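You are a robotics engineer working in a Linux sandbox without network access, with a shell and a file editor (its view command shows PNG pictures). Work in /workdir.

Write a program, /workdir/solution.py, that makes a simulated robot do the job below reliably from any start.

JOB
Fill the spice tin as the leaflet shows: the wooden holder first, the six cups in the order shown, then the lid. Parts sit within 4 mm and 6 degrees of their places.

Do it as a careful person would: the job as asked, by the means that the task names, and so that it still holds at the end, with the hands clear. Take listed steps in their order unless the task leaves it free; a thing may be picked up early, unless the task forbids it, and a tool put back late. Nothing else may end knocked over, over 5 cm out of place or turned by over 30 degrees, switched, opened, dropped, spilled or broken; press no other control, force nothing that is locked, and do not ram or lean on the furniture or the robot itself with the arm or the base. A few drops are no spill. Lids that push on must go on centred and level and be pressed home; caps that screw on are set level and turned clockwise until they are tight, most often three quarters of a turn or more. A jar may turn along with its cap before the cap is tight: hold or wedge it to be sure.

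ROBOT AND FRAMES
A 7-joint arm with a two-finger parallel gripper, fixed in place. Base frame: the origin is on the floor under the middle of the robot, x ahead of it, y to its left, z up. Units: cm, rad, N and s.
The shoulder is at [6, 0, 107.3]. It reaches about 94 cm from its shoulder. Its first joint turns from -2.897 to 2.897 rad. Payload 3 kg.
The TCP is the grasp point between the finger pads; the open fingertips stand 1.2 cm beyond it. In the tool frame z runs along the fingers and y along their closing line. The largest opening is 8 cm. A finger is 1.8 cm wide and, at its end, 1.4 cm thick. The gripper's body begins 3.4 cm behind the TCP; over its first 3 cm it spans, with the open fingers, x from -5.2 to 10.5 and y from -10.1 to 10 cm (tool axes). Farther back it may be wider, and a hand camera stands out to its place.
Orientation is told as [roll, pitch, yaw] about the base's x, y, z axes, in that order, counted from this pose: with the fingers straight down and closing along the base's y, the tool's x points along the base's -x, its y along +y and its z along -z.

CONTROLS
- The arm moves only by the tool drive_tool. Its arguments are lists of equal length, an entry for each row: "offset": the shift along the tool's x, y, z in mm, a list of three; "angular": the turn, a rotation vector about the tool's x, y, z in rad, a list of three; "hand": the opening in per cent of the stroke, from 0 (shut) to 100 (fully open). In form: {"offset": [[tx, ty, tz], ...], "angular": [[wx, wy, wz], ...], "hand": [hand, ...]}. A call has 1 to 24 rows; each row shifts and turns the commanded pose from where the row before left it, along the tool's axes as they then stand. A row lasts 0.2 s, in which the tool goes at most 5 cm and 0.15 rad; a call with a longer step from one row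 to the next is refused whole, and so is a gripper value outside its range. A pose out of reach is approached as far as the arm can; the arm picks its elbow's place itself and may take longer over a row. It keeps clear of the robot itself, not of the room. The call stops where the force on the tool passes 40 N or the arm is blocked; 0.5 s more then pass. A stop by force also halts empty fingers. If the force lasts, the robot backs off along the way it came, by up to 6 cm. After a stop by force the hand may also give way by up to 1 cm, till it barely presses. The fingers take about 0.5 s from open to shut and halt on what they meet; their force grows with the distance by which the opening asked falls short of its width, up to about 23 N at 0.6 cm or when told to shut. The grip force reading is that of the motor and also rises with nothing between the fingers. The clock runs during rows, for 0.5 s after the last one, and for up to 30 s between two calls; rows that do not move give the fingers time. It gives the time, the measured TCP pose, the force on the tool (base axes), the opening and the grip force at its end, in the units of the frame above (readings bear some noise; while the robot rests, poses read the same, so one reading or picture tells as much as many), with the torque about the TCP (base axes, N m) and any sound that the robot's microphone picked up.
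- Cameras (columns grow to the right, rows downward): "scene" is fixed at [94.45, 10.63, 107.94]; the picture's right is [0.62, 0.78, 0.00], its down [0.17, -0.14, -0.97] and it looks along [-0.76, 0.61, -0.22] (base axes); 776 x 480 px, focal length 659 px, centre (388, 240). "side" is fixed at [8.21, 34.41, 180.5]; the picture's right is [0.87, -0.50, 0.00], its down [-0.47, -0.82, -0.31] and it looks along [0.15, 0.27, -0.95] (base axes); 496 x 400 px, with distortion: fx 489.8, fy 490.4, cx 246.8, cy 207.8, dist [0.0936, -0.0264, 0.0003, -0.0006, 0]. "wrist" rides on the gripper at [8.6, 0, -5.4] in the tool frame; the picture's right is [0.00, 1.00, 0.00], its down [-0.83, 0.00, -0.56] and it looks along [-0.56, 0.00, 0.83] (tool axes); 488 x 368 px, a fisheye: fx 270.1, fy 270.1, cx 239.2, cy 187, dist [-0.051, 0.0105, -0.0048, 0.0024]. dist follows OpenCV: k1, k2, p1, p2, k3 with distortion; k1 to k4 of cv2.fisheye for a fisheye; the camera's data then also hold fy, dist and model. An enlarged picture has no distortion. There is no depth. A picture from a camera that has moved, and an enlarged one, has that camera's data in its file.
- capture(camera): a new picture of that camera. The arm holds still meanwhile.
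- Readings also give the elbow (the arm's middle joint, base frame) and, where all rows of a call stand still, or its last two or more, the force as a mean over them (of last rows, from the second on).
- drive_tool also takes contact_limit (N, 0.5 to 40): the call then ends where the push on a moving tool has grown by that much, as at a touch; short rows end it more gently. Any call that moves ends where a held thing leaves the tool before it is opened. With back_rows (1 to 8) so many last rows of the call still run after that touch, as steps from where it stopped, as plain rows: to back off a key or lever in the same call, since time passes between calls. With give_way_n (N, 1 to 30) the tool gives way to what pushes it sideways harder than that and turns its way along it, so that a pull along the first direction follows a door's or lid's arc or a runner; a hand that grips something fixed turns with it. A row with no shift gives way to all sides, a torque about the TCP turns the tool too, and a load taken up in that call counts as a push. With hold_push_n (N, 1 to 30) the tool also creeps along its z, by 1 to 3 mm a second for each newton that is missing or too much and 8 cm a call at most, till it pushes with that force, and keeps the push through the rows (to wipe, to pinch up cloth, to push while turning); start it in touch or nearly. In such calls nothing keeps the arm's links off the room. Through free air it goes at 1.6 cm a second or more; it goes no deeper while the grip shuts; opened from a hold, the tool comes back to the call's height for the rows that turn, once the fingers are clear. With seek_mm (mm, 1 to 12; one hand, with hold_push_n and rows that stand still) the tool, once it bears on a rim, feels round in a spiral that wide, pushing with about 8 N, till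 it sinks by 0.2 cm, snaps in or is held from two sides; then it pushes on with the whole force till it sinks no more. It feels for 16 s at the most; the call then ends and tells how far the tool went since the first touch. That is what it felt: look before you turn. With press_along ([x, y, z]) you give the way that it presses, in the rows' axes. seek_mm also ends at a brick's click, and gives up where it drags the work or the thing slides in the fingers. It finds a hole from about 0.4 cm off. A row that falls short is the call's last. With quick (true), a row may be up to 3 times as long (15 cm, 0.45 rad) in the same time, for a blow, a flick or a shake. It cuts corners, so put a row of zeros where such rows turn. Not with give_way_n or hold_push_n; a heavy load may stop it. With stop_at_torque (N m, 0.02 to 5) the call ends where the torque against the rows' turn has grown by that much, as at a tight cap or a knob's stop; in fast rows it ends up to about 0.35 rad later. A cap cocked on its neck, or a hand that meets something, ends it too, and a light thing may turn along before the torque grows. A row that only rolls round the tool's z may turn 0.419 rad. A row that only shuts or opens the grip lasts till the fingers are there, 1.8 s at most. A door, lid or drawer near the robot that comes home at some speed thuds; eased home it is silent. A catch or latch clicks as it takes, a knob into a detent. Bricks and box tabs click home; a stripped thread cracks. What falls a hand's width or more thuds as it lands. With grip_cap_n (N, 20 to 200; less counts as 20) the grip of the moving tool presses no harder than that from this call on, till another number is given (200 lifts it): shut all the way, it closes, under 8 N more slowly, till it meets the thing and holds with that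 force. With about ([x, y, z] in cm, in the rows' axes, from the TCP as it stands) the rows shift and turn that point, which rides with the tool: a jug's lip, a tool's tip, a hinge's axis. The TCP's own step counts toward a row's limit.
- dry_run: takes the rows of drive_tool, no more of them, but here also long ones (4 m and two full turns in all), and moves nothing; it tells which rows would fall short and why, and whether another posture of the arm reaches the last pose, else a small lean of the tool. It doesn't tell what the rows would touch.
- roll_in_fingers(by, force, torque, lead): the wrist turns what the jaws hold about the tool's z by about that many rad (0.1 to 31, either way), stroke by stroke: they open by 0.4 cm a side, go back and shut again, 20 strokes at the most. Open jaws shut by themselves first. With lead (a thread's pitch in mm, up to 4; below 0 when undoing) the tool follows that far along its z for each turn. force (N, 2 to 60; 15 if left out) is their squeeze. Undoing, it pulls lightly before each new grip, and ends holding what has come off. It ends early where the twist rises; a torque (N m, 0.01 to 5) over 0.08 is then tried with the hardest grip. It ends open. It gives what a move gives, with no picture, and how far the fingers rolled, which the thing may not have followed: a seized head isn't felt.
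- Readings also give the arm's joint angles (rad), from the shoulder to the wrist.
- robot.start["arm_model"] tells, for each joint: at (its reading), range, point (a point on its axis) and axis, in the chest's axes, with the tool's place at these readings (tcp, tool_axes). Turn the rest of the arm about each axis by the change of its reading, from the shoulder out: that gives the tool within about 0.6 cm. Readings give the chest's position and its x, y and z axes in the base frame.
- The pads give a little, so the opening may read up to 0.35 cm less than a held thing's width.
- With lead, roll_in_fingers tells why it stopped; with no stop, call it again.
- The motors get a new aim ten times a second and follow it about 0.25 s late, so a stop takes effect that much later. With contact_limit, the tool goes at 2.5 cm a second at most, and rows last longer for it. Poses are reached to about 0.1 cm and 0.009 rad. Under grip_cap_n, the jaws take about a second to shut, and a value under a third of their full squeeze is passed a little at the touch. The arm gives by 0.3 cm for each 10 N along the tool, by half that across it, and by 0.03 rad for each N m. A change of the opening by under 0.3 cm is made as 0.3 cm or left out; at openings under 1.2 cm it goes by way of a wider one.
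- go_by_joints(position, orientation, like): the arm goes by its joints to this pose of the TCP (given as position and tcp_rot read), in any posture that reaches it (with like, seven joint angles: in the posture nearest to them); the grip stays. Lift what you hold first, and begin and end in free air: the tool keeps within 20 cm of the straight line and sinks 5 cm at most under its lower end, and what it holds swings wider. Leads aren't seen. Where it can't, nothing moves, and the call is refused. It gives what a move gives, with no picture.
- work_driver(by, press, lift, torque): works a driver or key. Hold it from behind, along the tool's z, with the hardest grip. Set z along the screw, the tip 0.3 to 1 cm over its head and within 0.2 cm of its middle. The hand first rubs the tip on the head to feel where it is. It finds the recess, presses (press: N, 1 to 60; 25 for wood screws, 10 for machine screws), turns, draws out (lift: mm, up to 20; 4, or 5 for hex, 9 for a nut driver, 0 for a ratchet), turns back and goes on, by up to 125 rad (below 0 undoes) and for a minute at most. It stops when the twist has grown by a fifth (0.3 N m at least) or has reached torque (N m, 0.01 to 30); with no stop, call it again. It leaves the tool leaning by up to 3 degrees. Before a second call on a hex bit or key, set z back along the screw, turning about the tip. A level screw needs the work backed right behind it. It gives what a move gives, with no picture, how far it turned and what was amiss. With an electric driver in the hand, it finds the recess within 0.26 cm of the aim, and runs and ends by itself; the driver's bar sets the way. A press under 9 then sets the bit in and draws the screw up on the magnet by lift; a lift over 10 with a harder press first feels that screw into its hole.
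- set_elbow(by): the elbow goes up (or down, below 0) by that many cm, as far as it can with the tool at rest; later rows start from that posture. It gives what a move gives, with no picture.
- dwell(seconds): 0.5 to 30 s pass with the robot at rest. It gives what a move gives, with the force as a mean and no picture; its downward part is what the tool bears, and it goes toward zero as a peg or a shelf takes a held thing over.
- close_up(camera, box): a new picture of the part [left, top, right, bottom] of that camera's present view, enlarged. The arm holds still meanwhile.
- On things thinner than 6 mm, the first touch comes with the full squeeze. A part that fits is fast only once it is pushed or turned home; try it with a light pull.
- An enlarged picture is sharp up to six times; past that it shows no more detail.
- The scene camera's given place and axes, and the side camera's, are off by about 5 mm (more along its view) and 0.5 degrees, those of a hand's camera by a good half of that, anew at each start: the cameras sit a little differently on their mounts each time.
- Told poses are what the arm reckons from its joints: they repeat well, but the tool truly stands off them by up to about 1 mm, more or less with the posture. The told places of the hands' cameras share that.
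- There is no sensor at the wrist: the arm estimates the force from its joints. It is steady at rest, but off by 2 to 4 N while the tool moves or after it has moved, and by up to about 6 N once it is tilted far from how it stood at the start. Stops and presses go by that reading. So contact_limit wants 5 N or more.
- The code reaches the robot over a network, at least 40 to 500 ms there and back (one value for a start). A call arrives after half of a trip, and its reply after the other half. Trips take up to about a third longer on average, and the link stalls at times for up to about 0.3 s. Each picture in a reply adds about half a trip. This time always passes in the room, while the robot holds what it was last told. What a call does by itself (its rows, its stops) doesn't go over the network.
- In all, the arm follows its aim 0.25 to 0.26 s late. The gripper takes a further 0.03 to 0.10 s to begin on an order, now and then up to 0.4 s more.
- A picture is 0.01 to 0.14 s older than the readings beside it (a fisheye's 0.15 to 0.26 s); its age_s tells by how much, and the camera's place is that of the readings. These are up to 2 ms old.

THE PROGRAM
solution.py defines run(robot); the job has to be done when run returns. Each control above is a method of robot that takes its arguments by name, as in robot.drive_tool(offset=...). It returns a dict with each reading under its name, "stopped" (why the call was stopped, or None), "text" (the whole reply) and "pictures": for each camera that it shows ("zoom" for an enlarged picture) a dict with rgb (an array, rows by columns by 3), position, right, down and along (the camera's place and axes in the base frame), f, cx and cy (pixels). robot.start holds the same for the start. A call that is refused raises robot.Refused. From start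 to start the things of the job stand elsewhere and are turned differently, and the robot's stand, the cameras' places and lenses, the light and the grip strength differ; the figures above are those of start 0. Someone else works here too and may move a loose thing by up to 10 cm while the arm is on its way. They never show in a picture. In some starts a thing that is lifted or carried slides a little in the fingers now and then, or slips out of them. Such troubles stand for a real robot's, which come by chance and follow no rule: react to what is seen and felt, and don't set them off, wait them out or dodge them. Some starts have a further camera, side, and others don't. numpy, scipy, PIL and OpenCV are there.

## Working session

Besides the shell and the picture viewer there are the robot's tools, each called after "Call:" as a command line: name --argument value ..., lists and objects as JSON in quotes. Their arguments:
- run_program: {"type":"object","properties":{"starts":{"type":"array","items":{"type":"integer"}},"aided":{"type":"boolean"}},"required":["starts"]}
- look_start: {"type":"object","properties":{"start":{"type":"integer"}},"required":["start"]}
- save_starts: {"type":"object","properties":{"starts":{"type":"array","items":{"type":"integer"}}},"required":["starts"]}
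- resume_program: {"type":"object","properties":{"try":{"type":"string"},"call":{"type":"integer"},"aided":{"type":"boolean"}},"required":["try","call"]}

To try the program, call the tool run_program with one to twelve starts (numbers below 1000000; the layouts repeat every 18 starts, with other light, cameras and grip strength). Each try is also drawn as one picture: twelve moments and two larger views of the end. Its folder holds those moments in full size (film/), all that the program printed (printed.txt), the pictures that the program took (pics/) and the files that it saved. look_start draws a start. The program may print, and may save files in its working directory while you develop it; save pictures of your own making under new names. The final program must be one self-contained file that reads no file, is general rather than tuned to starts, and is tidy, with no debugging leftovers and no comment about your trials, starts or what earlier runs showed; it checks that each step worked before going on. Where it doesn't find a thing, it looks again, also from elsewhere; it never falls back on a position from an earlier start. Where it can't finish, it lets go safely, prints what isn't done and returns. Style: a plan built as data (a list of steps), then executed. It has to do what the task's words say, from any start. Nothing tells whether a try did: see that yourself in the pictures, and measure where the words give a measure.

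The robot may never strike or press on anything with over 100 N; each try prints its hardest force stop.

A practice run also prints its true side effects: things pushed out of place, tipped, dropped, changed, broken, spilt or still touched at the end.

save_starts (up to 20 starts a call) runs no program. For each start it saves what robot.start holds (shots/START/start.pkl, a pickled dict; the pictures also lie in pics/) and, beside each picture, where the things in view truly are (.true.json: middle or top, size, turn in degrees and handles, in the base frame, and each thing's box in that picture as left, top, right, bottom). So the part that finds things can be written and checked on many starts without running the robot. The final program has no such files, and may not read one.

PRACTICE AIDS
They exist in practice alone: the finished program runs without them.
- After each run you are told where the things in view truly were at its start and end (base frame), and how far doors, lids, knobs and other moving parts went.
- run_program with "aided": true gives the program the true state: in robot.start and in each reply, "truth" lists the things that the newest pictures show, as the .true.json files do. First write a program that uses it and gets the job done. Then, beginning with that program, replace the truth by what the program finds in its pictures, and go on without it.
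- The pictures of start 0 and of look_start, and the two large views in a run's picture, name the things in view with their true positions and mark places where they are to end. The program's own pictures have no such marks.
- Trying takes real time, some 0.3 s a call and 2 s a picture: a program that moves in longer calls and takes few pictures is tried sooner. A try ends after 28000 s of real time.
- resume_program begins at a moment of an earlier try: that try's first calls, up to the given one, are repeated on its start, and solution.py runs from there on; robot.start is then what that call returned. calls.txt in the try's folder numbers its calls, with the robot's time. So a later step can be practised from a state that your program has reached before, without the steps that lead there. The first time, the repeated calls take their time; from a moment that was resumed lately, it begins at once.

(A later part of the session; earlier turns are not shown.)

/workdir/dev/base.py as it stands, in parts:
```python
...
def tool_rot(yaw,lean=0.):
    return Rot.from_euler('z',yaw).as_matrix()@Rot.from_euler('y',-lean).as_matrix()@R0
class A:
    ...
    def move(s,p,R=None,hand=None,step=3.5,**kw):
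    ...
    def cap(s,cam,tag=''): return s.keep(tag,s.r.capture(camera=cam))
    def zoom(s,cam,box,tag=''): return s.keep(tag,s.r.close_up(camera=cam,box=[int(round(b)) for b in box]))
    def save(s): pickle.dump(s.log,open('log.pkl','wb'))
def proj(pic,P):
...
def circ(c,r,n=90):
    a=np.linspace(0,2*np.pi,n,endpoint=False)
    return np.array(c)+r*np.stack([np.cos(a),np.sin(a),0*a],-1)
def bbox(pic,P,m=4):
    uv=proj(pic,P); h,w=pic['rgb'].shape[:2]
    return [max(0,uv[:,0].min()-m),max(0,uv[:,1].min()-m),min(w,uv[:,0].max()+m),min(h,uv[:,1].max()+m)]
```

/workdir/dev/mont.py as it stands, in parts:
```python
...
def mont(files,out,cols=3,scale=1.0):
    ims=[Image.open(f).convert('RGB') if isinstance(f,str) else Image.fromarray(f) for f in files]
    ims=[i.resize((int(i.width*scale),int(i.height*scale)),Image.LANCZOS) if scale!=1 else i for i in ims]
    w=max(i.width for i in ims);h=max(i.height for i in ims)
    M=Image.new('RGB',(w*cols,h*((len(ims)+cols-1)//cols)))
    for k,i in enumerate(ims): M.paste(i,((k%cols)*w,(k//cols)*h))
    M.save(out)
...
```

View /tmp/a.png

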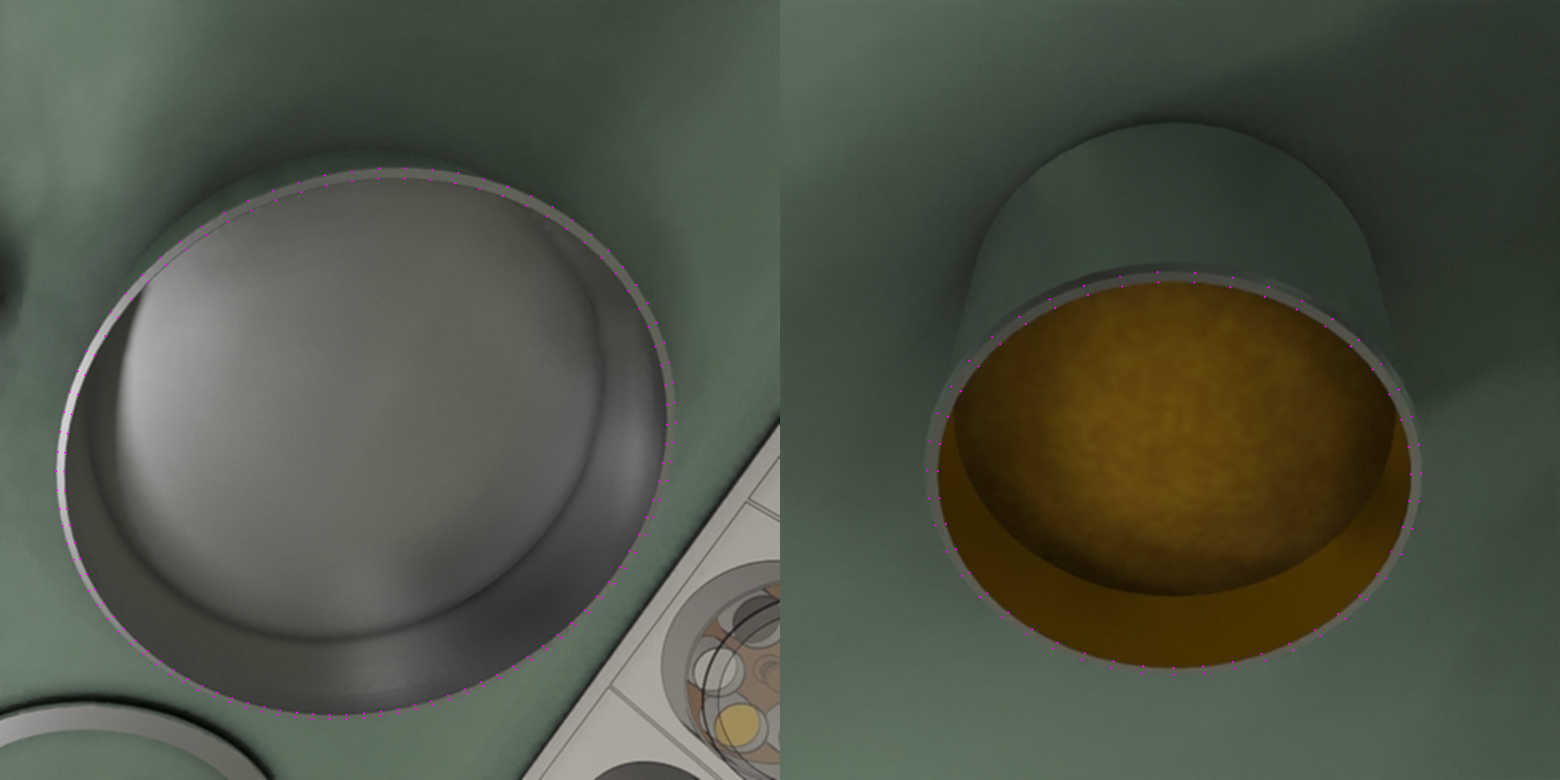

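```bash
cd /workdir; cat > dev/t2.py <<'E'
def run(robot):
    a=A(robot); T={t['name']:np.array(t['centre']) for t in robot.start['truth']}
    sc=robot.start['pictures']['scene']
    def truth(name):
        r=a.cap('side','truth')
        for t in r['truth']:
            if name in t['name']: print('   TRUE',t)
        return {t['name']:t for t in r['truth']}
    def side(p,tag,w=80):
        u=proj(sc,p)[0]; a.zoom('scene',[u[0]-w,u[1]-w*.62,u[0]+w,u[1]+w*.62],tag)
    def az(c): return np.arctan2(c[1],c[0]-6)
    off=np.array([0,.15,0])
    tin=T['spice tin']+off
    # camera housing
    p=np.array([45,40,92.]); v=sc['position']-p; y=np.arctan2(v[1],v[0])+np.pi/2
    a.move(p,tool_rot(y)); a.move(p); side(p+[0,0,4],'housing',130)
    h=T['wooden cup holder']+off; R=tool_rot(az(h))
    a.move([h[0],h[1],90],R); a.move([h[0],h[1],77.8],R,hand=60); a.move([h[0],h[1],77.8],R); a.cap('wrist','holder at grasp'); 
    a.move(a.p,hand=0); side(a.p,'holder grip'); a.move([h[0],h[1],84.5],R,step=1.5); a.move(a.p); a.cap('wrist','holder held'); t=truth('holder')
    yaw=az(h)+np.radians((np.degrees(az(tin))-t['wooden cup holder']['yaw']+30)%60-30); R=tool_rot(yaw)
    a.move([tin[0],tin[1],84.5],R,step=2); a.move([tin[0],tin[1],84.5],R); a.cap('wrist','holder over tin'); truth('holder')
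    a.move([tin[0],tin[1],78.6],R,step=1,contact_limit=8); r=a.move([tin[0],tin[1],77.4],R,step=.1,contact_limit=6); print(r['text'])
    a.move(a.p,hand=50); a.move(a.p+[0,0,12]); a.cap('wrist','holder in tin'); t=truth('spice tin')
    hc=np.array(truth('holder')['wooden cup holder']['centre'])+off
    y0=np.radians(t['wooden cup holder']['yaw']); y0=az(tin)+(y0-az(tin)+np.pi/6)%(np.pi/3)-np.pi/6
    for name,k in [('chilli',0),('cumin',2),('fennel',1)]:
        c=T[name+' cup']+off; ang=y0+k*np.pi/3
        R=tool_rot(az(c)); d=-R[:,0]*.45
        g=np.array([c[0],c[1],78.2])+d
        a.move(g+[0,0,10],R,hand=88); w=a.cap('wrist',name+' look')['pictures']['wrist']
        a.move(g,R,step=2); a.move(g,R); w=a.cap('wrist',name+' at grasp')['pictures']['wrist']; box=bbox(w,circ([c[0],c[1],78.2],3.3)); a.zoom('wrist',box,name+' at grasp')
        a.move(a.p,hand=0); side(a.p,'cup grip'); a.move(g+[0,0,7],R,step=1.5); a.move(a.p); a.zoom('wrist',box,name+' held'); truth(name)
        R=tool_rot(ang); g=np.array([hc[0]+6.2*np.cos(ang),hc[1]+6.2*np.sin(ang),78.4])-R[:,0]*.45
        a.move(g+[0,0,6.8],R,step=2); a.move(g+[0,0,2.6],R,step=1);a.move(g+[0,0,2.6],R); a.cap('wrist',name+' over hole'); a.zoom('wrist',box,name+' over hole'); truth(name)
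        a.move(g+[0,0,.5],R,step=.3,contact_limit=6); r=a.move(g+[0,0,-.5],R,step=.1,contact_limit=6); print(r['text'])
        a.cap('wrist',name+' down'); a.move(a.p,hand=69); a.move(a.p+[0,0,3],step=.5); a.move(a.p+[0,0,9]); a.cap('wrist',name+' placed'); truth('')
    h=T['spice tin lid']+off; R=tool_rot(az(h))
    a.move([h[0],h[1],90],R,hand=60); a.move([h[0],h[1],76.9],R); a.move([h[0],h[1],76.9],R); a.cap('wrist','lid at grasp'); 
    a.move(a.p,hand=0); side(a.p,'lid grip'); a.move([h[0],h[1],86],R,step=1.5); a.move(a.p); a.cap('wrist','lid held'); side(a.p-[0,0,2],'lid held',130); truth('lid')
    a.move([tin[0],tin[1],84.5],R,step=2); a.move([tin[0],tin[1],84.5],R); a.cap('wrist','lid over tin'); side(a.p-[0,0,3],'lid over tin',110)
    r=a.move([tin[0],tin[1],80.5],R,step=.15,contact_limit=8); print(r['text']); side(a.p-[0,0,2],'lid on tin',110)
    a.move(a.p,hand=50); a.move(a.p+[0,0,12]); a.cap('wrist','lid on'); truth('')
    a.save()
E
cat dev/base.py dev/t2.py > solution.py
```

```text
(no output)
```

Call:
run_program --starts '[9]' --aided true

```text
start 9: the program ran to its end; ended at 150 s after 124 calls; force stops 1, the hardest at 49 N; side effects: none; picture: runs/004_start9/film.png
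truly, at the start (base frame, cm): spice tin middle [26.2, 63.4, 76.6], turned 174.0 degrees; wooden cup holder middle [0.8, 58.8, 76.1], turned -174.0 degrees; turmeric cup middle [35.8, 45.9, 76.1], turned -2.0 degrees; chilli cup middle [-3.2, 42.3, 76.1], turned 178.0 degrees; fennel cup middle [51.4, 41.8, 76.1], turned 49.0 degrees; cumin cup middle [17.5, 43.1, 76.1], turned -74.0 degrees; mustard cup middle [26.0, 47.5, 76.1], turned 169.0 degrees; salt cup middle [6.3, 43.1, 76.1], turned 26.0 degrees; spice tin lid middle [52.0, 61.6, 75.6], turned 173.0 degrees
truly, at the end (base frame, cm): spice tin middle [26.2, 63.4, 76.6], turned 174.0 degrees; wooden cup holder middle [26.2, 63.6, 76.5], turned -163.0 degrees; turmeric cup middle [35.8, 45.9, 76.1], turned -2.0 degrees; chilli cup middle [27.6, 69.6, 76.5], turned 153.0 degrees; fennel cup middle [21.6, 67.9, 76.5], turned 153.0 degrees; cumin cup middle [19.5, 39.9, 76.1], turned -86.0 degrees; mustard cup middle [26.0, 47.5, 76.1], turned 169.0 degrees; salt cup middle [6.3, 43.1, 76.1], turned 26.0 degrees; spice tin lid middle [52.1, 61.6, 75.6], turned 172.0 degrees; leaflet middle [31.4, 89.4, 87.3], turned 6.0 degrees
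 63.55 84.5 ] err [-0.03  0.05  0.06] [ 0.003 -0.007 -0.002] t 138.7 F [-0.1, -1.6, 2.0] op 0.0 29.1 None [] [1.15, 0.649, 0.127, 1.744, -0.12, 0.75, 0.41]
move [26.2  63.55 80.5 ] err [-0.04  0.09  0.01] [ 0.005  0.002 -0.002] t 146.4 F [-0.7, -0.9, 1.7] op 0.0 28.7 None [] [1.148, 0.728, 0.126, 1.728, -0.126, 0.689, 0.41]
clock: 146.4
position: [26.16, 63.64, 80.51]
tcp_rot: [0.005, -0.003, 0.929]
wrist_force: [-0.7, -0.9, 1.7]
torque: [0.12, -0.04, -0.02]
opening: 0.0
grasp_force: 28.7
joint angles: [1.148, 0.728, 0.126, 1.728, -0.126, 0.689, 0.41]
elbow: [16.2, 25.19, 125.5]
joints allow a turn about the tool's z of: [2.269, -4.538]
chest position: [-0.01, 0.0, 107.3]
chest axes: [[1.0, 0.0, 0.0], [0.0, 1.0, 0.0], [0.0, 0.0, 1.0]]
stops so far: 1, the hardest at 49 N
move [26.16 63.64 80.51] err [-0.01 -0.01  0.  ] [0. 0. 0.] t 147.9 F [-0.7, -1.1, 1.6] op 4.0 0.1 None [] [1.148, 0.728, 0.126, 1.728, -0.126, 0.689, 0.41]
move [26.15 63.63 92.51] err [ 0.03 -0.01  0.04] [0. 0. 0.] t 149.4 F [-0.1, -1.1, -0.9] op 4.0 0.1 None [] [1.122, 0.518, 0.161, 1.731, -0.098, 0.894, 0.393]
   TRUE {'name': 'spice tin', 'centre': [26.2, 63.4, 76.6], 'size': [20.0, 20.0, 5.2], 'yaw': 174.0, 'tilt': 0, 'foot_top_z': [74.0, 79.2]}
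   TRUE {'name': 'wooden cup holder', 'centre': [26.2, 63.6, 76.5], 'size': [18.9, 18.9, 4.3], 'yaw': -163.0, 'tilt': 0, 'foot_top_z': [74.4, 78.7]}
   TRUE {'name': 'turmeric cup', 'centre': [35.8, 45.9, 76.1], 'size': [5.2, 5.2, 4.2], 'yaw': -2.0, 'tilt': 0, 'foot_top_z': [74.0, 78.2]}
   TRUE {'name': 'chilli cup', 'centre': [27.6, 69.6, 76.5], 'size': [5.2, 5.2, 4.2], 'yaw': 153.0, 'tilt': 0, 'foot_top_z': [74.4, 78.6]}
   TRUE {'name': 'fennel cup', 'centre': [21.6, 67.9, 76.5], 'size': [5.2, 5.2, 4.2], 'yaw': 153.0, 'tilt': 0, 'foot_top_z': [74.4, 78.6]}
   TRUE {'name': 'cumin cup', 'centre': [19.5, 39.9, 76.1], 'size': [5.2, 5.2, 4.2], 'yaw': -86.0, 'tilt': 0, 'foot_top_z': [74.0, 78.2]}
   TRUE {'name': 'mustard cup', 'centre': [26.0, 47.5, 76.1], 'size': [5.2, 5.2, 4.2], 'yaw': 169.0, 'tilt': 0, 'foot_top_z': [74.0, 78.2]}
   TRUE {'name': 'salt cup', 'centre': [6.3, 43.1, 76.1], 'size': [5.2, 5.2, 4.2], 'yaw': 26.0, 'tilt': 0, 'foot_top_z': [74.0, 78.2]}
   TRUE {'name': 'spice tin lid', 'centre': [52.1, 61.6, 75.6], 'size': [20.1, 20.1, 3.3], 'yaw': 172.0, 'tilt': 0, 'foot_top_z': [74.0, 77.3]}
   TRUE {'name': 'leaflet', 'centre': [31.4, 89.4, 87.3], 'size': [42.0, 19.3, 26.5], 'yaw': 6.0, 'tilt': 0, 'foot_top_z': [74.0, 100.5]}
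```

```bash
cd /workdir; grep -v -E "^(tcp_rot|torque|joint|elbow|chest|clock|position|wrist_force|opening|grasp_force)" runs/004_start9/printed.txt | sed -E "s/ \[\] \[.*//; s/'size': \[[^]]*\], //; s/, 'foot_top_z'/ z/" | awk '/TRUE/{if(seen[$0]++)next}1' | cut -c1-230
cat > dev/show.py <<'E'
import sys,pickle,re,cv2; sys.path.insert(0,'/workdir/dev'); from mont import mont
log=pickle.load(open(sys.argv[1]+'/log.pkl','rb')); ims=[]
for l in log:
    if re.search(sys.argv[2],l['cam']+' '+l['tag']):
        im=l['pic']['rgb'].copy(); cv2.putText(im,l['tag'],(5,15),0,.5,(255,255,0),1); ims.append(im)
mont(ims,'/tmp/a.png',int(sys.argv[3]),float(sys.argv[4]))
E
python3 dev/show.py runs/004_start9 'zoom (housing|holder grip|lid grip|lid held)' 2 1
```

```text
move [45. 40. 92.] err [ 0.06  0.01 -0.03] [0.001 0.005 0.008] t 3.2 F [-1.1, -0.4, 0.8] op 8.0 0.0 None
move [45. 40. 92.] err [-0.01  0.02 -0.01] [-0.001 -0.003 -0.006] t 4.2 F [-1.2, -1.0, 0.7] op 8.0 0.0 None
move [ 0.8  58.95 90.  ] err [-0.06  0.08 -0.13] [-0.008 -0.008 -0.001] t 8.0 F [0.4, -1.2, 0.5] op 8.0 0.1 None
move [ 0.8  58.95 77.8 ] err [-0.11  0.03  0.  ] [ 0.009  0.006 -0.001] t 9.5 F [0.0, -0.2, -0.3] op 4.8 0.2 None
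move [ 0.8  58.95 77.8 ] err [ 0.02 -0.01  0.01] [-0.003 -0.    -0.001] t 10.5 F [-0.8, -0.1, 0.8] op 4.8 0.2 None
move [ 0.82 58.94 77.81] err [0.   0.01 0.01] [0. 0. 0.] t 11.9 F [-0.4, -0.1, 0.7] op 2.5 37.2 None
move [ 0.8  58.95 84.5 ] err [0.07 0.02 0.02] [-0.003 -0.    -0.002] t 13.9 F [1.5, -0.6, -1.9] op 2.5 36.9 None
move [ 0.87 58.97 84.52] err [-0.01  0.01  0.03] [-0.    -0.     0.001] t 14.9 F [1.5, -1.3, -1.6] op 2.5 37.0 None
   TRUE {'name': 'wooden cup holder', 'centre': [0.9, 58.9, 82.9], 'yaw': -174.0, 'tilt': 0 z: [80.7, 85.0]}
move [26.2  63.55 84.5 ] err [0.01 0.01 0.03] [ 0.007  0.001 -0.002] t 18.9 F [-2.4, 0.6, -0.5] op 2.46 36.6 None
move [26.2  63.55 84.5 ] err [ 0.02  0.01 -0.02] [-0.003  0.003  0.007] t 19.8 F [-0.9, -0.1, 0.0] op 2.46 37.0 None
   TRUE {'name': 'wooden cup holder', 'centre': [26.2, 63.5, 82.8], 'yaw': -162.0, 'tilt': 0 z: [80.6, 85.0]}
move [26.2  63.55 78.6 ] err [-0.03  0.06  0.05] [-0.004 -0.006 -0.002] t 23.5 F [1.1, -1.0, 1.2] op 2.46 37.0 None
move [26.2  63.55 77.4 ] err [-0.02  0.08  0.86] [-0.004 -0.004 -0.002] t 25.8 F [0.0, -0.2, 1.8] op 2.46 36.9 stopped in row 8: the force on the tool changed by as much as was asked; the commanded pose now lies on the row's line,
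stopped in row 8: the force on the tool changed by as much as was asked; the commanded pose now lies on the row's line, as far along as the tool got
move [26.18 63.63 78.26] err [ 0.01 -0.01  0.  ] [ 0.002  0.006 -0.   ] t 26.9 F [-0.3, -0.2, 1.6] op 3.97 0.2 None
move [26.19 63.62 90.26] err [-0.07 -0.13 -0.12] [ 0.004  0.001 -0.   ] t 28.5 F [0.8, -0.5, 1.2] op 3.97 0.1 None
   TRUE {'name': 'spice tin', 'centre': [26.2, 63.4, 76.6], 'yaw': 174.0, 'tilt': 0 z: [74.0, 79.2]}
   TRUE {'name': 'spice tin lid', 'centre': [52.0, 61.6, 75.6], 'yaw': 173.0, 'tilt': 0 z: [74.0, 77.3]}
   TRUE {'name': 'wooden cup holder', 'centre': [26.2, 63.5, 76.5], 'yaw': -163.0, 'tilt': 0 z: [74.4, 78.7]}
move [-3.295 42.89  88.2  ] err [ 0.015  0.06  -0.05 ] [ 0.002 -0.002 -0.004] t 32.3 F [0.3, -0.1, 0.3] op 7.07 0.0 None
move [-3.295 42.89  78.2  ] err [ 0.005 -0.06  -0.03 ] [-0.004 -0.001  0.007] t 34.4 F [-0.4, -0.9, 1.9] op 7.07 0.0 None
move [-3.295 42.89  78.2  ] err [0.055 0.    0.1  ] [-0.004 -0.001 -0.004] t 35.4 F [0.2, -1.3, 1.4] op 7.07 0.0 None
move [-3.24 42.89 78.3 ] err [0. 0. 0.] [ 0.006 -0.002  0.   ] t 37.6 F [0.1, -1.6, 0.9] op 4.96 36.6 None
move [-3.295 42.89  85.2  ] err [ 0.055  0.01  -0.06 ] [ 0.003 -0.003 -0.004] t 39.8 F [-0.9, -1.3, -0.4] op 4.96 37.2 None
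move [-3.24 42.9  85.14] err [-0.02  0.02 -0.01] [-0.     0.     0.002] t 40.7 F [-0.8, -1.3, -0.5] op 4.96 36.9 None
   TRUE {'name': 'chilli cup', 'centre': [-3.2, 42.4, 82.9], 'yaw': 178.0, 'tilt': 0 z: [80.8, 85.1]}
move [27.696 70.13  85.2  ] err [-0.126  0.01  -0.16 ] [-0.004  0.003  0.003] t 46.2 F [-1.0, -0.8, -0.1] op 4.96 37.3 None
move [27.696 70.13  81.   ] err [-0.036  0.03  -0.04 ] [ 0.     0.    -0.003] t 48.0 F [-0.2, -1.2, 1.2] op 4.96 36.8 None
move [27.696 70.13  81.   ] err [-0.026  0.03  -0.01 ] [ 0.     0.    -0.003] t 48.9 F [0.0, -1.2, 1.0] op 4.96 36.7 None
   TRUE {'name': 'chilli cup', 'centre': [27.5, 69.6, 78.8], 'yaw': 152.0, 'tilt': 0 z: [76.6, 80.9]}
move [27.696 70.13  78.9  ] err [0.034 0.01  0.03 ] [0.    0.    0.006] t 52.0 F [0.3, -0.6, 1.3] op 4.96 36.6 None
move [27.696 70.13  77.9  ] err [0.024 0.02  0.81 ] [0.    0.    0.006] t 54.1 F [-0.1, -0.3, 3.5] op 4.96 37.3 stopped in row 7: the force on the tool changed by as much as was asked; the commanded pose now lies on the row's line
stopped in row 7: the force on the tool changed by as much as was asked; the commanded pose now lies on the row's line, as far along as the tool got
move [27.72 70.15 78.71] err [0. 0. 0.] [0. 0. 0.] t 55.6 F [-0.1, -0.1, 2.6] op 5.57 0.1 None
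move [27.72 70.15 81.71] err [-0.01 -0.03 -0.01] [0. 0. 0.] t 57.5 F [-1.2, -0.9, -1.7] op 5.57 0.0 None
move [27.71 70.12 90.7 ] err [-0.04  0.   -0.07] [-0.002  0.002 -0.   ] t 58.8 F [1.5, 0.0, 0.2] op 5.57 0.0 None
   TRUE {'name': 'turmeric cup', 'centre': [35.8, 45.9, 76.1], 'yaw': -2.0, 'tilt': 0 z: [74.0, 78.2]}
   TRUE {'name': 'chilli cup', 'centre': [27.6, 69.6, 76.5], 'yaw': 153.0, 'tilt': 0 z: [74.4, 78.6]}
   TRUE {'name': 'fennel cup', 'centre': [51.4, 41.8, 76.1], 'yaw': 49.0, 'tilt': 0 z: [74.0, 78.2]}
   TRUE {'name': 'cumin cup', 'centre': [17.5, 43.1, 76.1], 'yaw': -74.0, 'tilt': 0 z: [74.0, 78.2]}
   TRUE {'name': 'mustard cup', 'centre': [26.0, 47.5, 76.1], 'yaw': 169.0, 'tilt': 0 z: [74.0, 78.2]}
   TRUE {'name': 'salt cup', 'centre': [6.3, 43.1, 76.1], 'yaw': 26.0, 'tilt': 0 z: [74.0, 78.2]}
   TRUE {'name': 'leaflet', 'centre': [31.4, 89.4, 87.3], 'yaw': 6.0, 'tilt': 0 z: [74.0, 100.5]}
move [17.616 43.685 88.2  ] err [-0.106  0.085  0.01 ] [ 0.005 -0.001 -0.01 ] t 62.0 F [1.0, 0.1, 1.3] op 7.07 0.2 None
move [17.616 43.685 78.2  ] err [-0.086  0.345  1.09 ] [-0.    -0.024  0.002] t 64.2 F [-3.9, 0.6, 26.2] op 7.01 0.0 None
move [17.616 43.685 78.2  ] err [0.094 0.425 1.2  ] [-0.001 -0.031  0.001] t 65.2 F [-0.2, -0.7, 1.6] op 7.07 0.0 stopped in row 1: the force on the tool passed its limit at 49 N (the readings are from after the stop); the command
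move [17.71 44.11 79.4 ] err [-0.06  0.03 -0.2 ] [0.007 0.013 0.004] t 67.2 F [-0.5, -1.1, 0.1] op 0.0 29.0 None
move [17.616 43.685 85.2  ] err [-0.086 -0.045  0.03 ] [-0.004 -0.004 -0.004] t 69.4 F [-0.6, -1.6, -0.5] op 0.0 28.4 None
move [17.53 43.64 85.23] err [ 0.    0.02 -0.01] [0.    0.    0.002] t 70.3 F [-0.5, -1.7, -0.3] op 0.0 29.0 None
   TRUE {'name': 'cumin cup', 'centre': [19.5, 39.9, 76.1], 'yaw': -86.0, 'tilt': 0 z: [74.0, 78.2]}
move [19.841 61.706 85.2  ] err [ 0.019 -0.006  0.02 ] [-0.005 -0.001  0.004] t 75.2 F [0.9, -2.9, 1.1] op 0.0 29.3 None
move [19.841 61.706 81.   ] err [0.039 0.044 0.04 ] [ 0.003  0.004 -0.   ] t 76.9 F [0.5, -0.8, 1.8] op 0.0 28.6 None
move [19.841 61.706 81.   ] err [0.049 0.024 0.05 ] [ 0.003  0.004 -0.   ] t 77.8 F [0.6, -1.1, 1.8] op 0.0 29.1 None
move [19.841 61.706 78.9  ] err [-0.031 -0.016 -0.08 ] [-0.001 -0.003 -0.   ] t 81.1 F [-0.1, -0.3, 1.2] op 0.0 28.6 None
move [19.841 61.706 77.9  ] err [-0.061 -0.026  0.05 ] [-0.001 -0.003 -0.   ] t 83.9 F [0.2, -0.2, 3.3] op 0.0 28.5 None
stops so far: 1, the hardest at 49 N
move [19.78 61.68 77.95] err [0.   0.   0.01] [-0.     0.    -0.002] t 85.5 F [0.1, -0.3, 3.3] op 5.54 0.1 None
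move [19.78 61.68 80.96] err [-0.03 -0.04 -0.05] [0. 0. 0.] t 87.5 F [-0.4, -1.1, -1.2] op 5.54 0.1 None
move [19.75 61.64 89.91] err [0.02 0.   0.08] [ 0.001 -0.002 -0.   ] t 88.8 F [1.9, -0.4, 0.3] op 5.54 0.0 None
move [51.731 42.255 88.2  ] err [ 0.009  0.005 -0.24 ] [ 0.003  0.009 -0.006] t 94.3 F [-1.8, -1.0, 0.2] op 7.04 0.1 None
move [51.731 42.255 78.2  ] err [ 0.059 -0.035  0.11 ] [ 0.001 -0.001  0.006] t 96.4 F [-1.0, -0.3, 1.6] op 7.04 0.1 None
move [51.731 42.255 78.2  ] err [-0.051 -0.025 -0.05 ] [-0.    -0.003 -0.003] t 97.4 F [0.2, -0.4, 1.9] op 7.04 0.1 None
move [51.68 42.23 78.15] err [0.   0.01 0.02] [0.    0.003 0.   ] t 99.6 F [-0.1, -0.5, 2.2] op 5.12 37.0 None
move [51.731 42.255 85.2  ] err [-0.001  0.065  0.   ] [-0.007  0.     0.006] t 101.7 F [-1.7, 0.1, -1.1] op 5.12 37.1 None
move [51.73 42.32 85.2 ] err [ 0.    0.01 -0.01] [ 0.001 -0.    -0.   ] t 102.6 F [-1.1, 0.2, -1.0] op 5.12 36.4 None
   TRUE {'name': 'fennel cup', 'centre': [51.3, 41.9, 83.1], 'yaw': 50.0, 'tilt': 1 z: [81.0, 85.2]}
move [21.336 68.185 85.2  ] err [0.104 0.055 0.02 ] [ 0.002  0.002 -0.005] t 108.5 F [0.8, -1.4, -0.7] op 4.96 36.8 None
move [21.336 68.185 81.   ] err [0.034 0.045 0.01 ] [-0.002 -0.008  0.005] t 110.2 F [0.3, -0.3, 1.5] op 4.96 36.7 None
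move [21.336 68.185 81.   ] err [-0.096 -0.015  0.01 ] [ 0.001  0.001 -0.003] t 111.1 F [0.8, 0.1, 0.6] op 4.96 36.6 None
   TRUE {'name': 'fennel cup', 'centre': [21.5, 67.9, 78.8], 'yaw': 152.0, 'tilt': 2 z: [76.6, 80.9]}
move [21.336 68.185 78.9  ] err [ 0.044 -0.015  0.99 ] [ 0.001  0.001 -0.003] t 114.2 F [0.0, -1.8, 0.5] op 4.96 36.6 stopped in row 6: the force on the tool changed by as much as was asked; the commanded pose now lies on the row'
move [21.336 68.185 77.9  ] err [ 0.034 -0.015  0.87 ] [-0.001  0.001  0.006] t 117.9 F [0.6, -1.3, 2.4] op 4.96 36.8 stopped in row 15: the force on the tool changed by as much as was asked; the commanded pose now lies on the row
stops so far: 1, the hardest at 49 N
stopped in row 15: the force on the tool changed by as much as was asked; the commanded pose now lies on the row's line, as far along as the tool got
move [21.37 68.17 78.77] err [0.01 0.   0.  ] [0. 0. 0.] t 119.3 F [0.6, -1.0, 2.1] op 5.57 0.1 None
move [21.38 68.17 81.77] err [-0.05  0.02 -0.06] [0.001 0.001 0.   ] t 121.3 F [-0.5, -0.8, -0.7] op 5.57 0.1 None
move [21.33 68.19 90.71] err [ 0.03 -0.09  0.06] [-0.001 -0.001 -0.   ] t 122.8 F [1.6, -1.7, 0.6] op 5.57 0.0 None
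   TRUE {'name': 'wooden cup holder', 'centre': [26.2, 63.6, 76.5], 'yaw': -163.0, 'tilt': 0 z: [74.4, 78.7]}
   TRUE {'name': 'fennel cup', 'centre': [21.6, 67.9, 76.5], 'yaw': 153.0, 'tilt': 0 z: [74.4, 78.6]}
move [52.   61.75 90.  ] err [-0.11 -0.05 -0.03] [ 0.004  0.006 -0.006] t 126.5 F [-0.8, -0.5, 1.6] op 4.77 0.1 None
move [52.   61.75 76.9 ] err [ 0.13 -0.05  0.08] [ 0.004 -0.007 -0.003] t 128.0 F [0.8, -1.7, 1.3] op 4.77 0.1 None
move [52.   61.75 76.9 ] err [0.03 0.03 0.  ] [-0.006 -0.004  0.006] t 128.9 F [-1.2, -1.8, 0.4] op 4.77 0.1 None
move [52.03 61.78 76.9 ] err [-0.02  0.   -0.04] [-0.002  0.001 -0.   ] t 130.4 F [-1.7, -0.5, 0.5] op 2.46 37.1 None
move [52.   61.75 86.  ] err [ 0.03 -0.08 -3.86] [-0.003  0.005 -0.002] t 132.3 F [-0.1, 0.7, 1.1] op 0.0 28.6 stopped in row 5: the held thing left the tool; the commanded pose is now the measured one
move [52.03 61.67 82.14] err [0.   0.   0.01] [0. 0. 0.] t 133.2 F [0.1, -0.1, 1.5] op 0.0 28.2 None
   TRUE {'name': 'spice tin lid', 'centre': [52.1, 61.6, 75.6], 'yaw': 172.0, 'tilt': 0 z: [74.0, 77.3]}
move [26.2  63.55 84.5 ] err [ 0.05 -0.09 -0.06] [-0.004  0.003 -0.002] t 137.7 F [0.2, -1.5, 0.5] op 0.0 28.9 None
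move [26.2  63.55 84.5 ] err [-0.03  0.05  0.06] [ 0.003 -0.007 -0.002] t 138.7 F [-0.1, -1.6, 2.0] op 0.0 29.1 None
move [26.2  63.55 80.5 ] err [-0.04  0.09  0.01] [ 0.005  0.002 -0.002] t 146.4 F [-0.7, -0.9, 1.7] op 0.0 28.7 None
stops so far: 1, the hardest at 49 N
move [26.16 63.64 80.51] err [-0.01 -0.01  0.  ] [0. 0. 0.] t 147.9 F [-0.7, -1.1, 1.6] op 4.0 0.1 None
move [26.15 63.63 92.51] err [ 0.03 -0.01  0.04] [0. 0. 0.] t 149.4 F [-0.1, -1.1, -0.9] op 4.0 0.1 None
```

View /tmp/a.png

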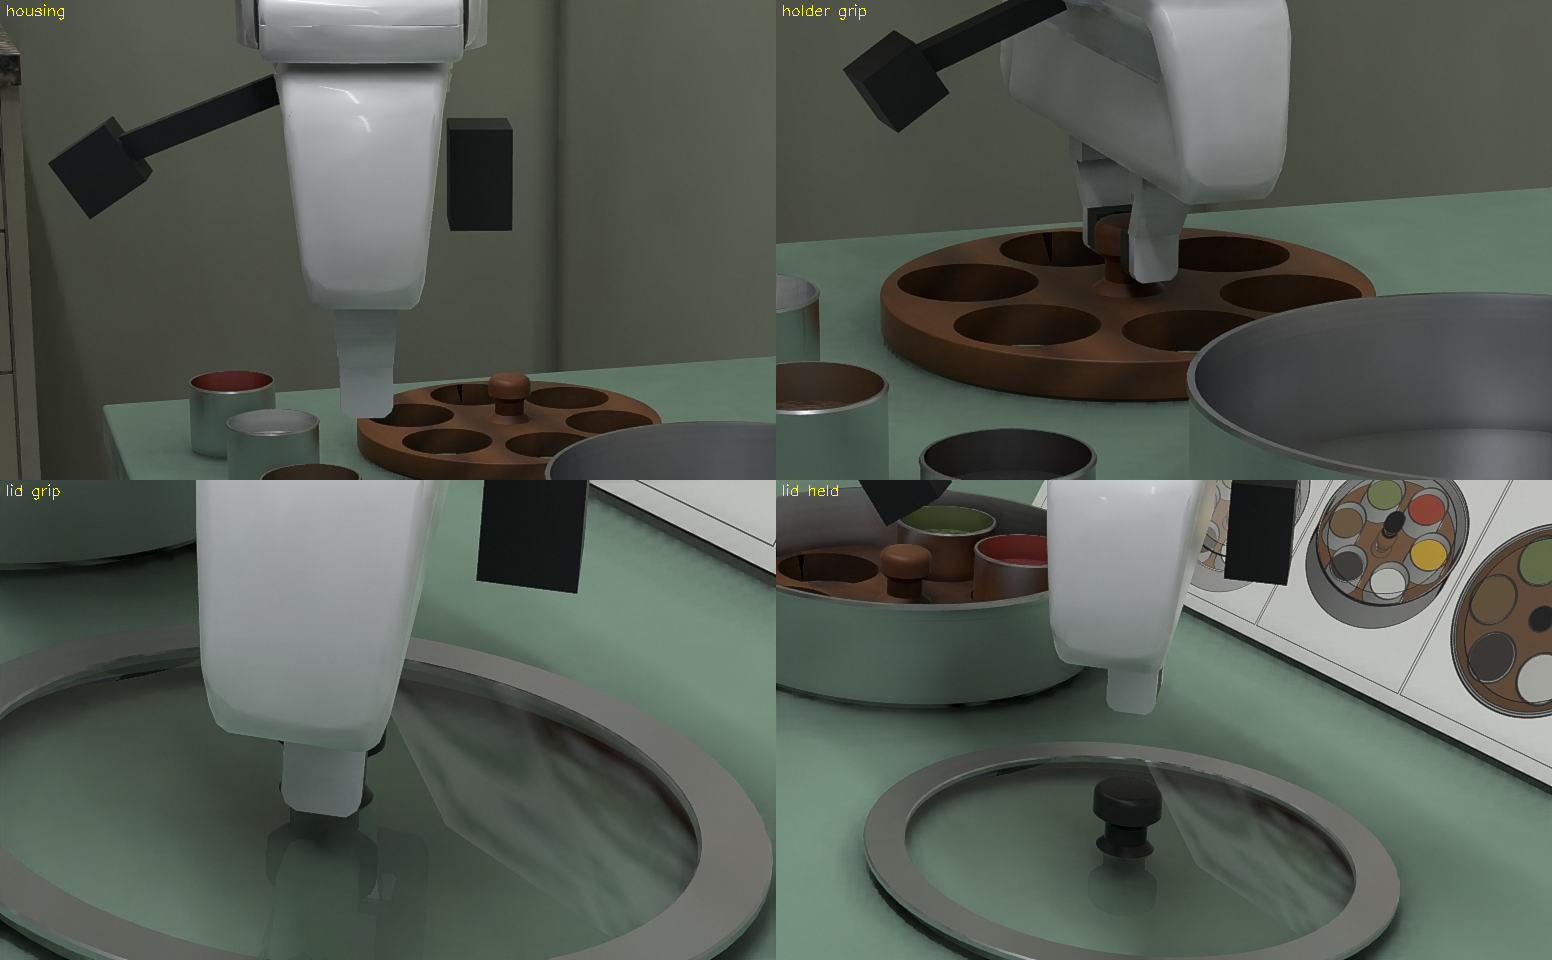

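```bash
cd /workdir; python3 dev/show.py runs/004_start9 '(wrist (holder|cumin look|cumin at|chilli over|fennel over|fennel placed|lid at)|zoom (chilli held|fennel over))' 4 0.8
```

```text
(no output)
```

View /tmp/a.png

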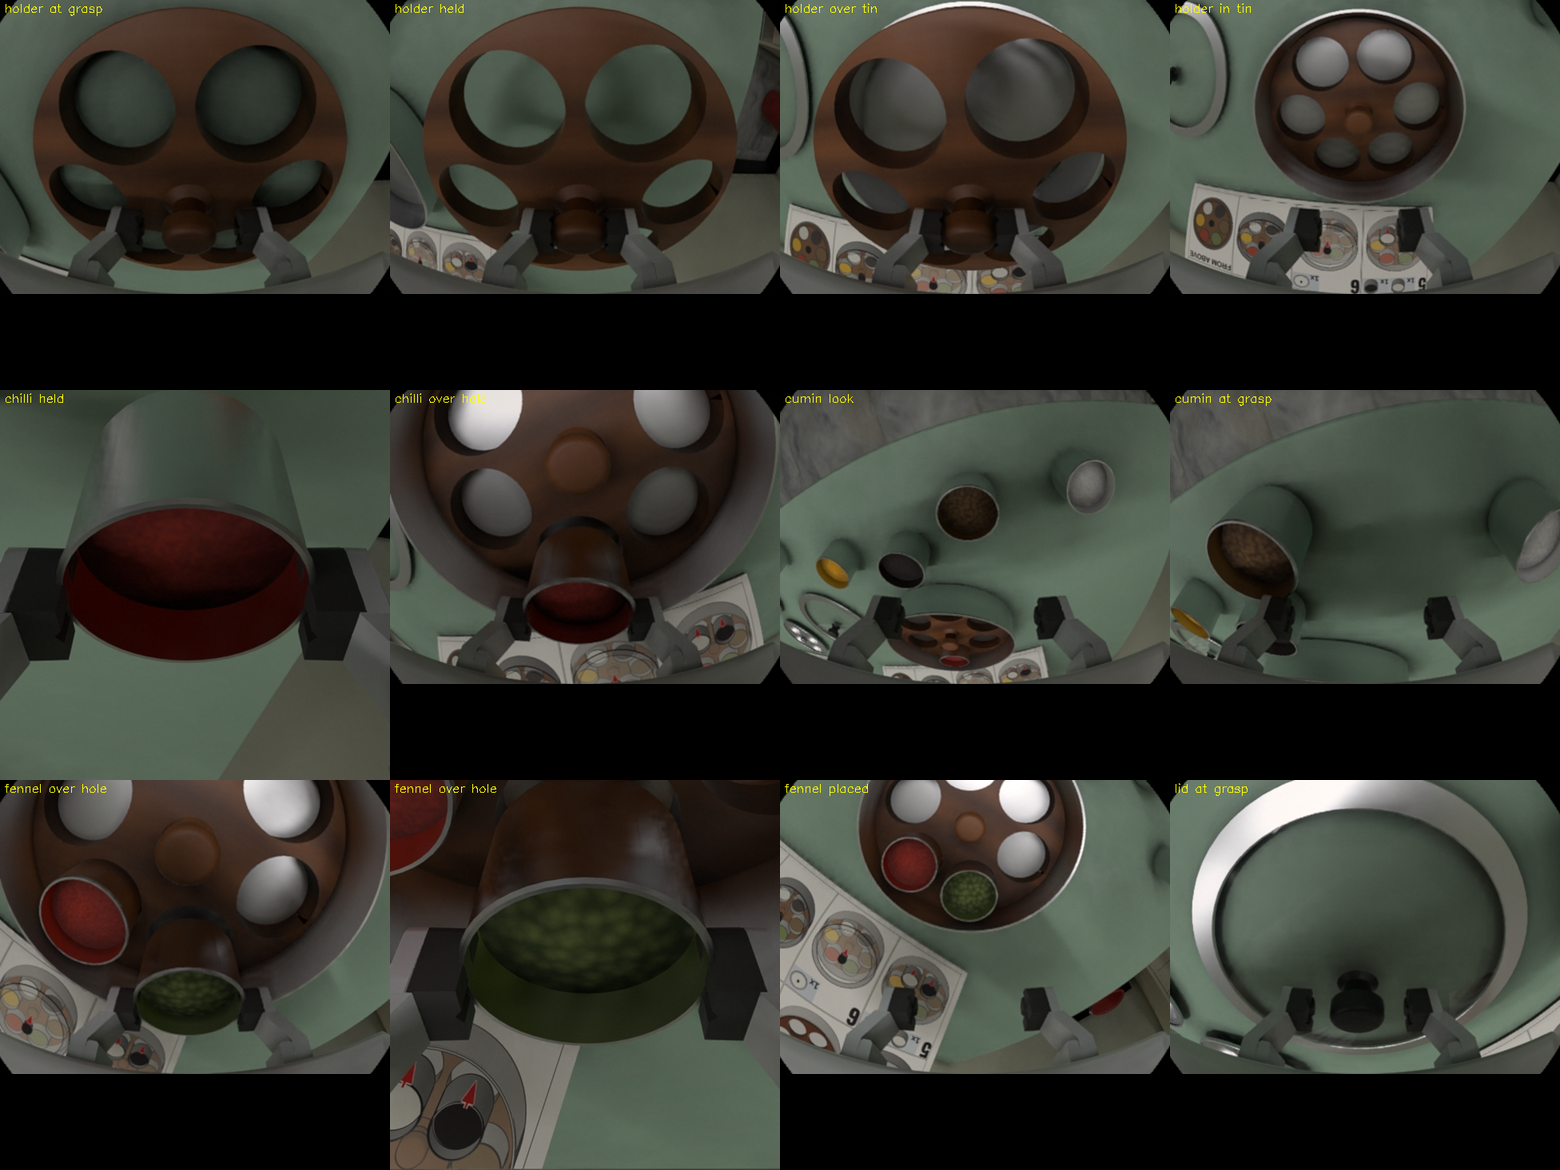

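```bash
cd /workdir; mkdir -p src; cat > src/10_geometry.py <<'E'
"""Fill the spice tin as its leaflet shows: the holder, the six cups, then the lid.

Every part is found with the hand camera, measured again in the fingers, lowered under a
force guard and checked in a new picture. Units: cm, rad, N. Poses are 4 x 4 matrices.
"""
from dataclasses import dataclass, replace

import cv2
import numpy as np
from scipy.optimize import least_squares
from scipy.spatial.transform import Rotation

UP = np.array([0.0, 0.0, 1.0])


# ---------------------------------------------------------------- poses

def frame(position=(0, 0, 0), turn=(0, 0, 0)):
    """The pose with this position and rotation vector."""
    pose = np.eye(4)
    pose[:3, :3] = Rotation.from_rotvec(turn).as_matrix()
    pose[:3, 3] = position
    return pose


def nudge(pose, shift=(0, 0, 0), turn=(0, 0, 0)):
    """The pose shifted along, and turned on the spot about, the base's axes."""
    moved = frame(pose[:3, 3] + shift, turn)
    moved[:3, :3] = moved[:3, :3] @ pose[:3, :3]
    return moved


def carry(pose, points):
    return points @ pose[:3, :3].T + pose[:3, 3]


def relative(pose, other):
    return np.linalg.inv(pose) @ other


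def bearing(vector):
    return np.arctan2(vector[1], vector[0])


def direction(angle):
    return np.array([np.cos(angle), np.sin(angle), 0.0])


def wrap(angle, period=2 * np.pi):
    return (angle + period / 2) % period - period / 2


def tilt(pose):
    return np.arccos(np.clip(pose[2, 2], -1, 1))


def apart(pose, other):
    """Distance between two poses as seen from above."""
    return np.linalg.norm(pose[:2, 3] - other[:2, 3])


def circle(centre, radius, count):
    angles = np.linspace(0, 2 * np.pi, count, endpoint=False)
    return centre + radius * np.column_stack([np.cos(angles), np.sin(angles), 0 * angles])


# ---------------------------------------------------------------- parts

@dataclass(frozen=True)
class Shape:
    """A round part. Its origin is the middle of its top face's edges, z points up."""
    rings: tuple        # visible circular edges: x, y, z, radius
    solids: tuple       # tubes about its axis: inner radius, outer radius, bottom, top
    foot: float         # from the origin down to what it stands on
    grip_z: float = 0   # height at which the fingers take it
    width: float = 0    # its width there

    @property
    def radius(self):
        return self.rings[0][3]


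HOLE_RING, HOLE_RADIUS, TIN_FLOOR = 6.2, 2.7, 0.4
HOLES = circle(np.zeros(3), HOLE_RING, 6)
CUP = Shape(rings=((0, 0, 0, 2.6), (0, 0, 0, 2.49)),
            solids=((0, 2.6, -4.2, 0),), foot=4.2, grip_z=0.0, width=5.2)
HOLDER = Shape(rings=((0, 0, 0, 9.4), *((*hole, HOLE_RADIUS) for hole in HOLES)),
               solids=((0, 9.4, -1.8, 0), (0, 1.25, 0, 2.5)), foot=1.8, grip_z=2.0, width=2.5)
LID = Shape(rings=((0, 0, 0, 10.05), (0, 0, 0, 8.47)),
            solids=((8.4, 10.05, -0.9, 0), (0, 1.25, 0, 2.4)), foot=0.9, grip_z=1.9, width=2.5)
TIN = Shape(rings=((0, 0, 0, 10.0), (0, 0, 0, 9.755)), solids=((9.75, 10.0, -5.2, 0),), foot=5.2)
SPICES = ("chilli", "turmeric", "cumin", "fennel", "salt", "mustard")
SHAPES = {"tin": TIN, "holder": HOLDER, "lid": LID, **dict.fromkeys(SPICES, CUP)}
TABLE_HEIGHT = 74.0     # nominal; measured anew with the camera's mount


def distance_to(bodies, points):
    """Distance of each point from the nearest of the bodies, given as (solids, pose)."""
    nearest = np.full(points.shape[:-1], np.inf)
    for solids, pose in bodies:
        local = (points - pose[:3, 3]) @ pose[:3, :3]
        radius, height = np.hypot(local[..., 0], local[..., 1]), local[..., 2]
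        for inner, outer, bottom, top in solids:
            across = np.maximum(radius - outer, inner - radius if inner else -np.inf)
            along = np.maximum(height - top, bottom - height)
            outside = np.hypot(np.maximum(across, 0), np.maximum(along, 0))
            nearest = np.minimum(nearest, outside + np.minimum(np.maximum(across, along), 0))
    return nearest

E
cat > src/30_arm.py <<'E'

# ---------------------------------------------------------------- arm

SHOULDER = np.array([6.0, 0.0, 107.3])
FINGERS_DOWN = frame(turn=(0, np.pi, 0))
ARM_REACH = 71.2            # shoulder to wrist, just short of a stretched elbow
TWIST_RANGE = (-1.8, 3.35)  # the hand's heading against the arm's azimuth
STROKE = 8.0


class Trouble(Exception):
    """A step has not worked and may be tried again."""


class Slipped(Trouble):
    """The part has left the fingers."""


def azimuth(position):
    return bearing(position - SHOULDER)


def tool_pose(position, heading, lean=0.0):
    """Fingers down, camera behind; leaning points the fingers towards the heading."""
    return frame(position, heading * UP) @ frame(turn=(0, -lean, 0)) @ FINGERS_DOWN


def heading_of(tool):
    return bearing(tool[:3, 1]) - np.pi / 2


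def twist_of(tool):
    middle = np.mean(TWIST_RANGE)
    return middle + wrap(heading_of(tool) - azimuth(tool[:3, 3]) - middle)


def overreach(tool):
    """How far the wrist would lie beyond the arm's reach; below 0 where it is within."""
    flange = tool[:3, 3] - 20.7 * tool[:3, 2] - SHOULDER
    along = flange @ tool[:3, 2]
    across = np.linalg.norm(flange - along * tool[:3, 2])
    return np.hypot(along, across - 8.8) - ARM_REACH


def reachable(tool):
    return overreach(tool) <= 0 and TWIST_RANGE[0] <= twist_of(tool) <= TWIST_RANGE[1]


def within_reach(tool):
    """The pose, drawn towards the robot as far as its reach demands."""
    while overreach(tool) > 0.3:
        tool = nudge(tool, -0.1 * direction(azimuth(tool[:3, 3])))
    return tool


def path_between(start, goal, step):
    """Poses along a straight line, eased at both ends, turning the way the wrist allows."""
    upright = [nudge(p, turn=-heading_of(p) * UP)[:3, :3] for p in (start, goal)]
    bend = Rotation.from_matrix(upright[1] @ upright[0].T).as_rotvec()
    shift, twist = goal[:3, 3] - start[:3, 3], twist_of(goal) - twist_of(start)
    swing = abs(twist) + abs(wrap(azimuth(goal[:3, 3]) - azimuth(start[:3, 3])))
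    rows = max(np.linalg.norm(shift) / step, np.hypot(swing, np.linalg.norm(bend)) / 0.115)
    speeds = np.ones(max(1, int(np.ceil(rows))))
    if len(speeds) > 2:
        speeds = np.r_[1 / 3, 2 / 3, speeds[2:], 2 / 3, 1 / 3]
    poses = []
    for part in np.cumsum(speeds) / speeds.sum():
        pose = frame(start[:3, 3] + part * shift, part * bend)
        pose[:3, :3] = pose[:3, :3] @ upright[0]
        heading = azimuth(pose[:3, 3]) + twist_of(start) + part * twist
        poses.append(within_reach(nudge(pose, turn=heading * UP)))
    return poses


class Arm:
    """Moves the tool to absolute poses."""

    def __init__(self, robot):
        self.robot = robot
        self.reading = robot.start
        self.aim = self.pose
        self.gap = STROKE
        self.holding = False

    @property
    def pose(self):
        turn = Rotation.from_euler("xyz", self.reading["tcp_rot"]).as_rotvec()
        return frame(self.reading["position"], turn) @ FINGERS_DOWN

    @property
    def opening(self):
        return self.reading["opening"]

    def drive(self, poses, **options):
        """Run through the poses. False if a touch or a limit has ended the move early."""
        for first in range(0, len(poses), 24):
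            chunk = poses[first:first + 24]
            steps = [relative(a, b) for a, b in zip([self.aim] + chunk, chunk)]
            self.reading = self.robot.drive_tool(
                offset=[(10 * step[:3, 3]).tolist() for step in steps],
                angular=[Rotation.from_matrix(step[:3, :3]).as_rotvec().tolist() for step in steps],
                hand=[100 * self.gap / STROKE] * len(steps), **options)
            stopped = self.reading["stopped"]
            self.follow(chunk[-1], stopped)
            if self.holding and (self.opening < 1.0 or "left the tool" in (stopped or "")):
                self.holding = False
                raise Slipped("it slipped out of the fingers")
            if stopped:
                return False
        return True

    def follow(self, aim, stopped):
        """Keep track of the pose that the robot itself takes for the commanded one."""
        miss = relative(aim, self.pose)
        turn = Rotation.from_matrix(miss[:3, :3]).as_rotvec()
        share = 1.0 if stopped or np.linalg.norm(miss[:3, 3]) > 0.8 else 0.15
        self.aim = aim @ frame(share * miss[:3, 3], share * turn)

    def move(self, *goals, step=3.0, **options):
        poses = [self.aim]
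        for goal in goals:
            poses += path_between(poses[-1], goal, step)
        return self.drive(poses[1:] + [poses[-1]], **options)

    def set_gap(self, gap):
        self.gap = float(np.clip(gap, 0, STROKE))
        self.drive([self.aim] * 2)

E
cat > dev/gather.py <<'E'

import pickle
np.set_printoptions(precision=3,suppress=True,linewidth=200)
def run(robot):
    arm=Arm(robot); log=[]
    T={t['name']:np.array(t['centre']) for t in robot.start['truth']}
    def keep(tag,r):
        for c,p in r['pictures'].items(): log.append(dict(tag=tag,cam=c,pic=p,tool=arm.pose,opening=arm.opening,truth=r.get('truth')))
        return p
    def go(g):
        ok=arm.move(g); e=relative(g,arm.pose); print(ok,arm.reading['stopped'],'err',e[:3,3],Rotation.from_matrix(e[:3,:3]).as_rotvec(),round(overreach(g),2),arm.reading['joint angles'])
    def zoom(tag,w,c,r):
        P=circle(c,r,24)-w['position']; x,y,z=P@w['right'],P@w['down'],P@w['along']; rr=np.hypot(x,y); t=np.arctan2(rr,z); t=t*(1-.051*t*t)
        u,v=w['f']*x/rr*t+w['cx'],w['f']*y/rr*t+w['cy']
        keep(tag,robot.close_up(camera='wrist',box=[int(max(0,u.min())),int(max(0,v.min())),int(min(488,u.max())),int(min(368,v.max()))]))
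    a0=azimuth(T['spice tin'])
    for d in (-.55,0,.55):
        p=SHOULDER+46*direction(a0+d); p[2]=108
        go(tool_pose(p,a0+d,-.12)); keep('survey',robot.capture(camera='wrist'))
    cups=[n for n in T if n.endswith(' cup')]; n=min(cups,key=lambda n:abs(np.linalg.norm((T[n]-SHOULDER)[:2])-52)); c=T[n]+[0,0,2.1]; az=azimuth(c)
    for tw,lean,h in [(0,0,16),(-1.5,-.35,8),(0,.3,9),(1.5,-.35,8),(3.1,0,8)]:
        g=tool_pose(c+[0,0,h],az+tw,lean); go(g); w=keep('cal '+n,robot.capture(camera='wrist')); zoom('cal '+n,w,c,3.4)
    for n,h in (('wooden cup holder',75.8),('spice tin',79.2),('spice tin lid',74.9)):
        c=np.r_[T[n][:2],h]; az=azimuth(c)
        for tw,lean,z in ((np.pi,-.5,90),(0,0,97)):
            g=within_reach(tool_pose(np.r_[c[:2],z]-direction(az)*(0 if tw else 6),az+tw,lean)); go(g); w=keep('look '+n,robot.capture(camera='wrist')); zoom('look '+n,w,c,10.8)
    pickle.dump(log,open('log.pkl','wb'))
E
cat src/10_geometry.py src/30_arm.py dev/gather.py > solution.py
```

```text
(no output)
```

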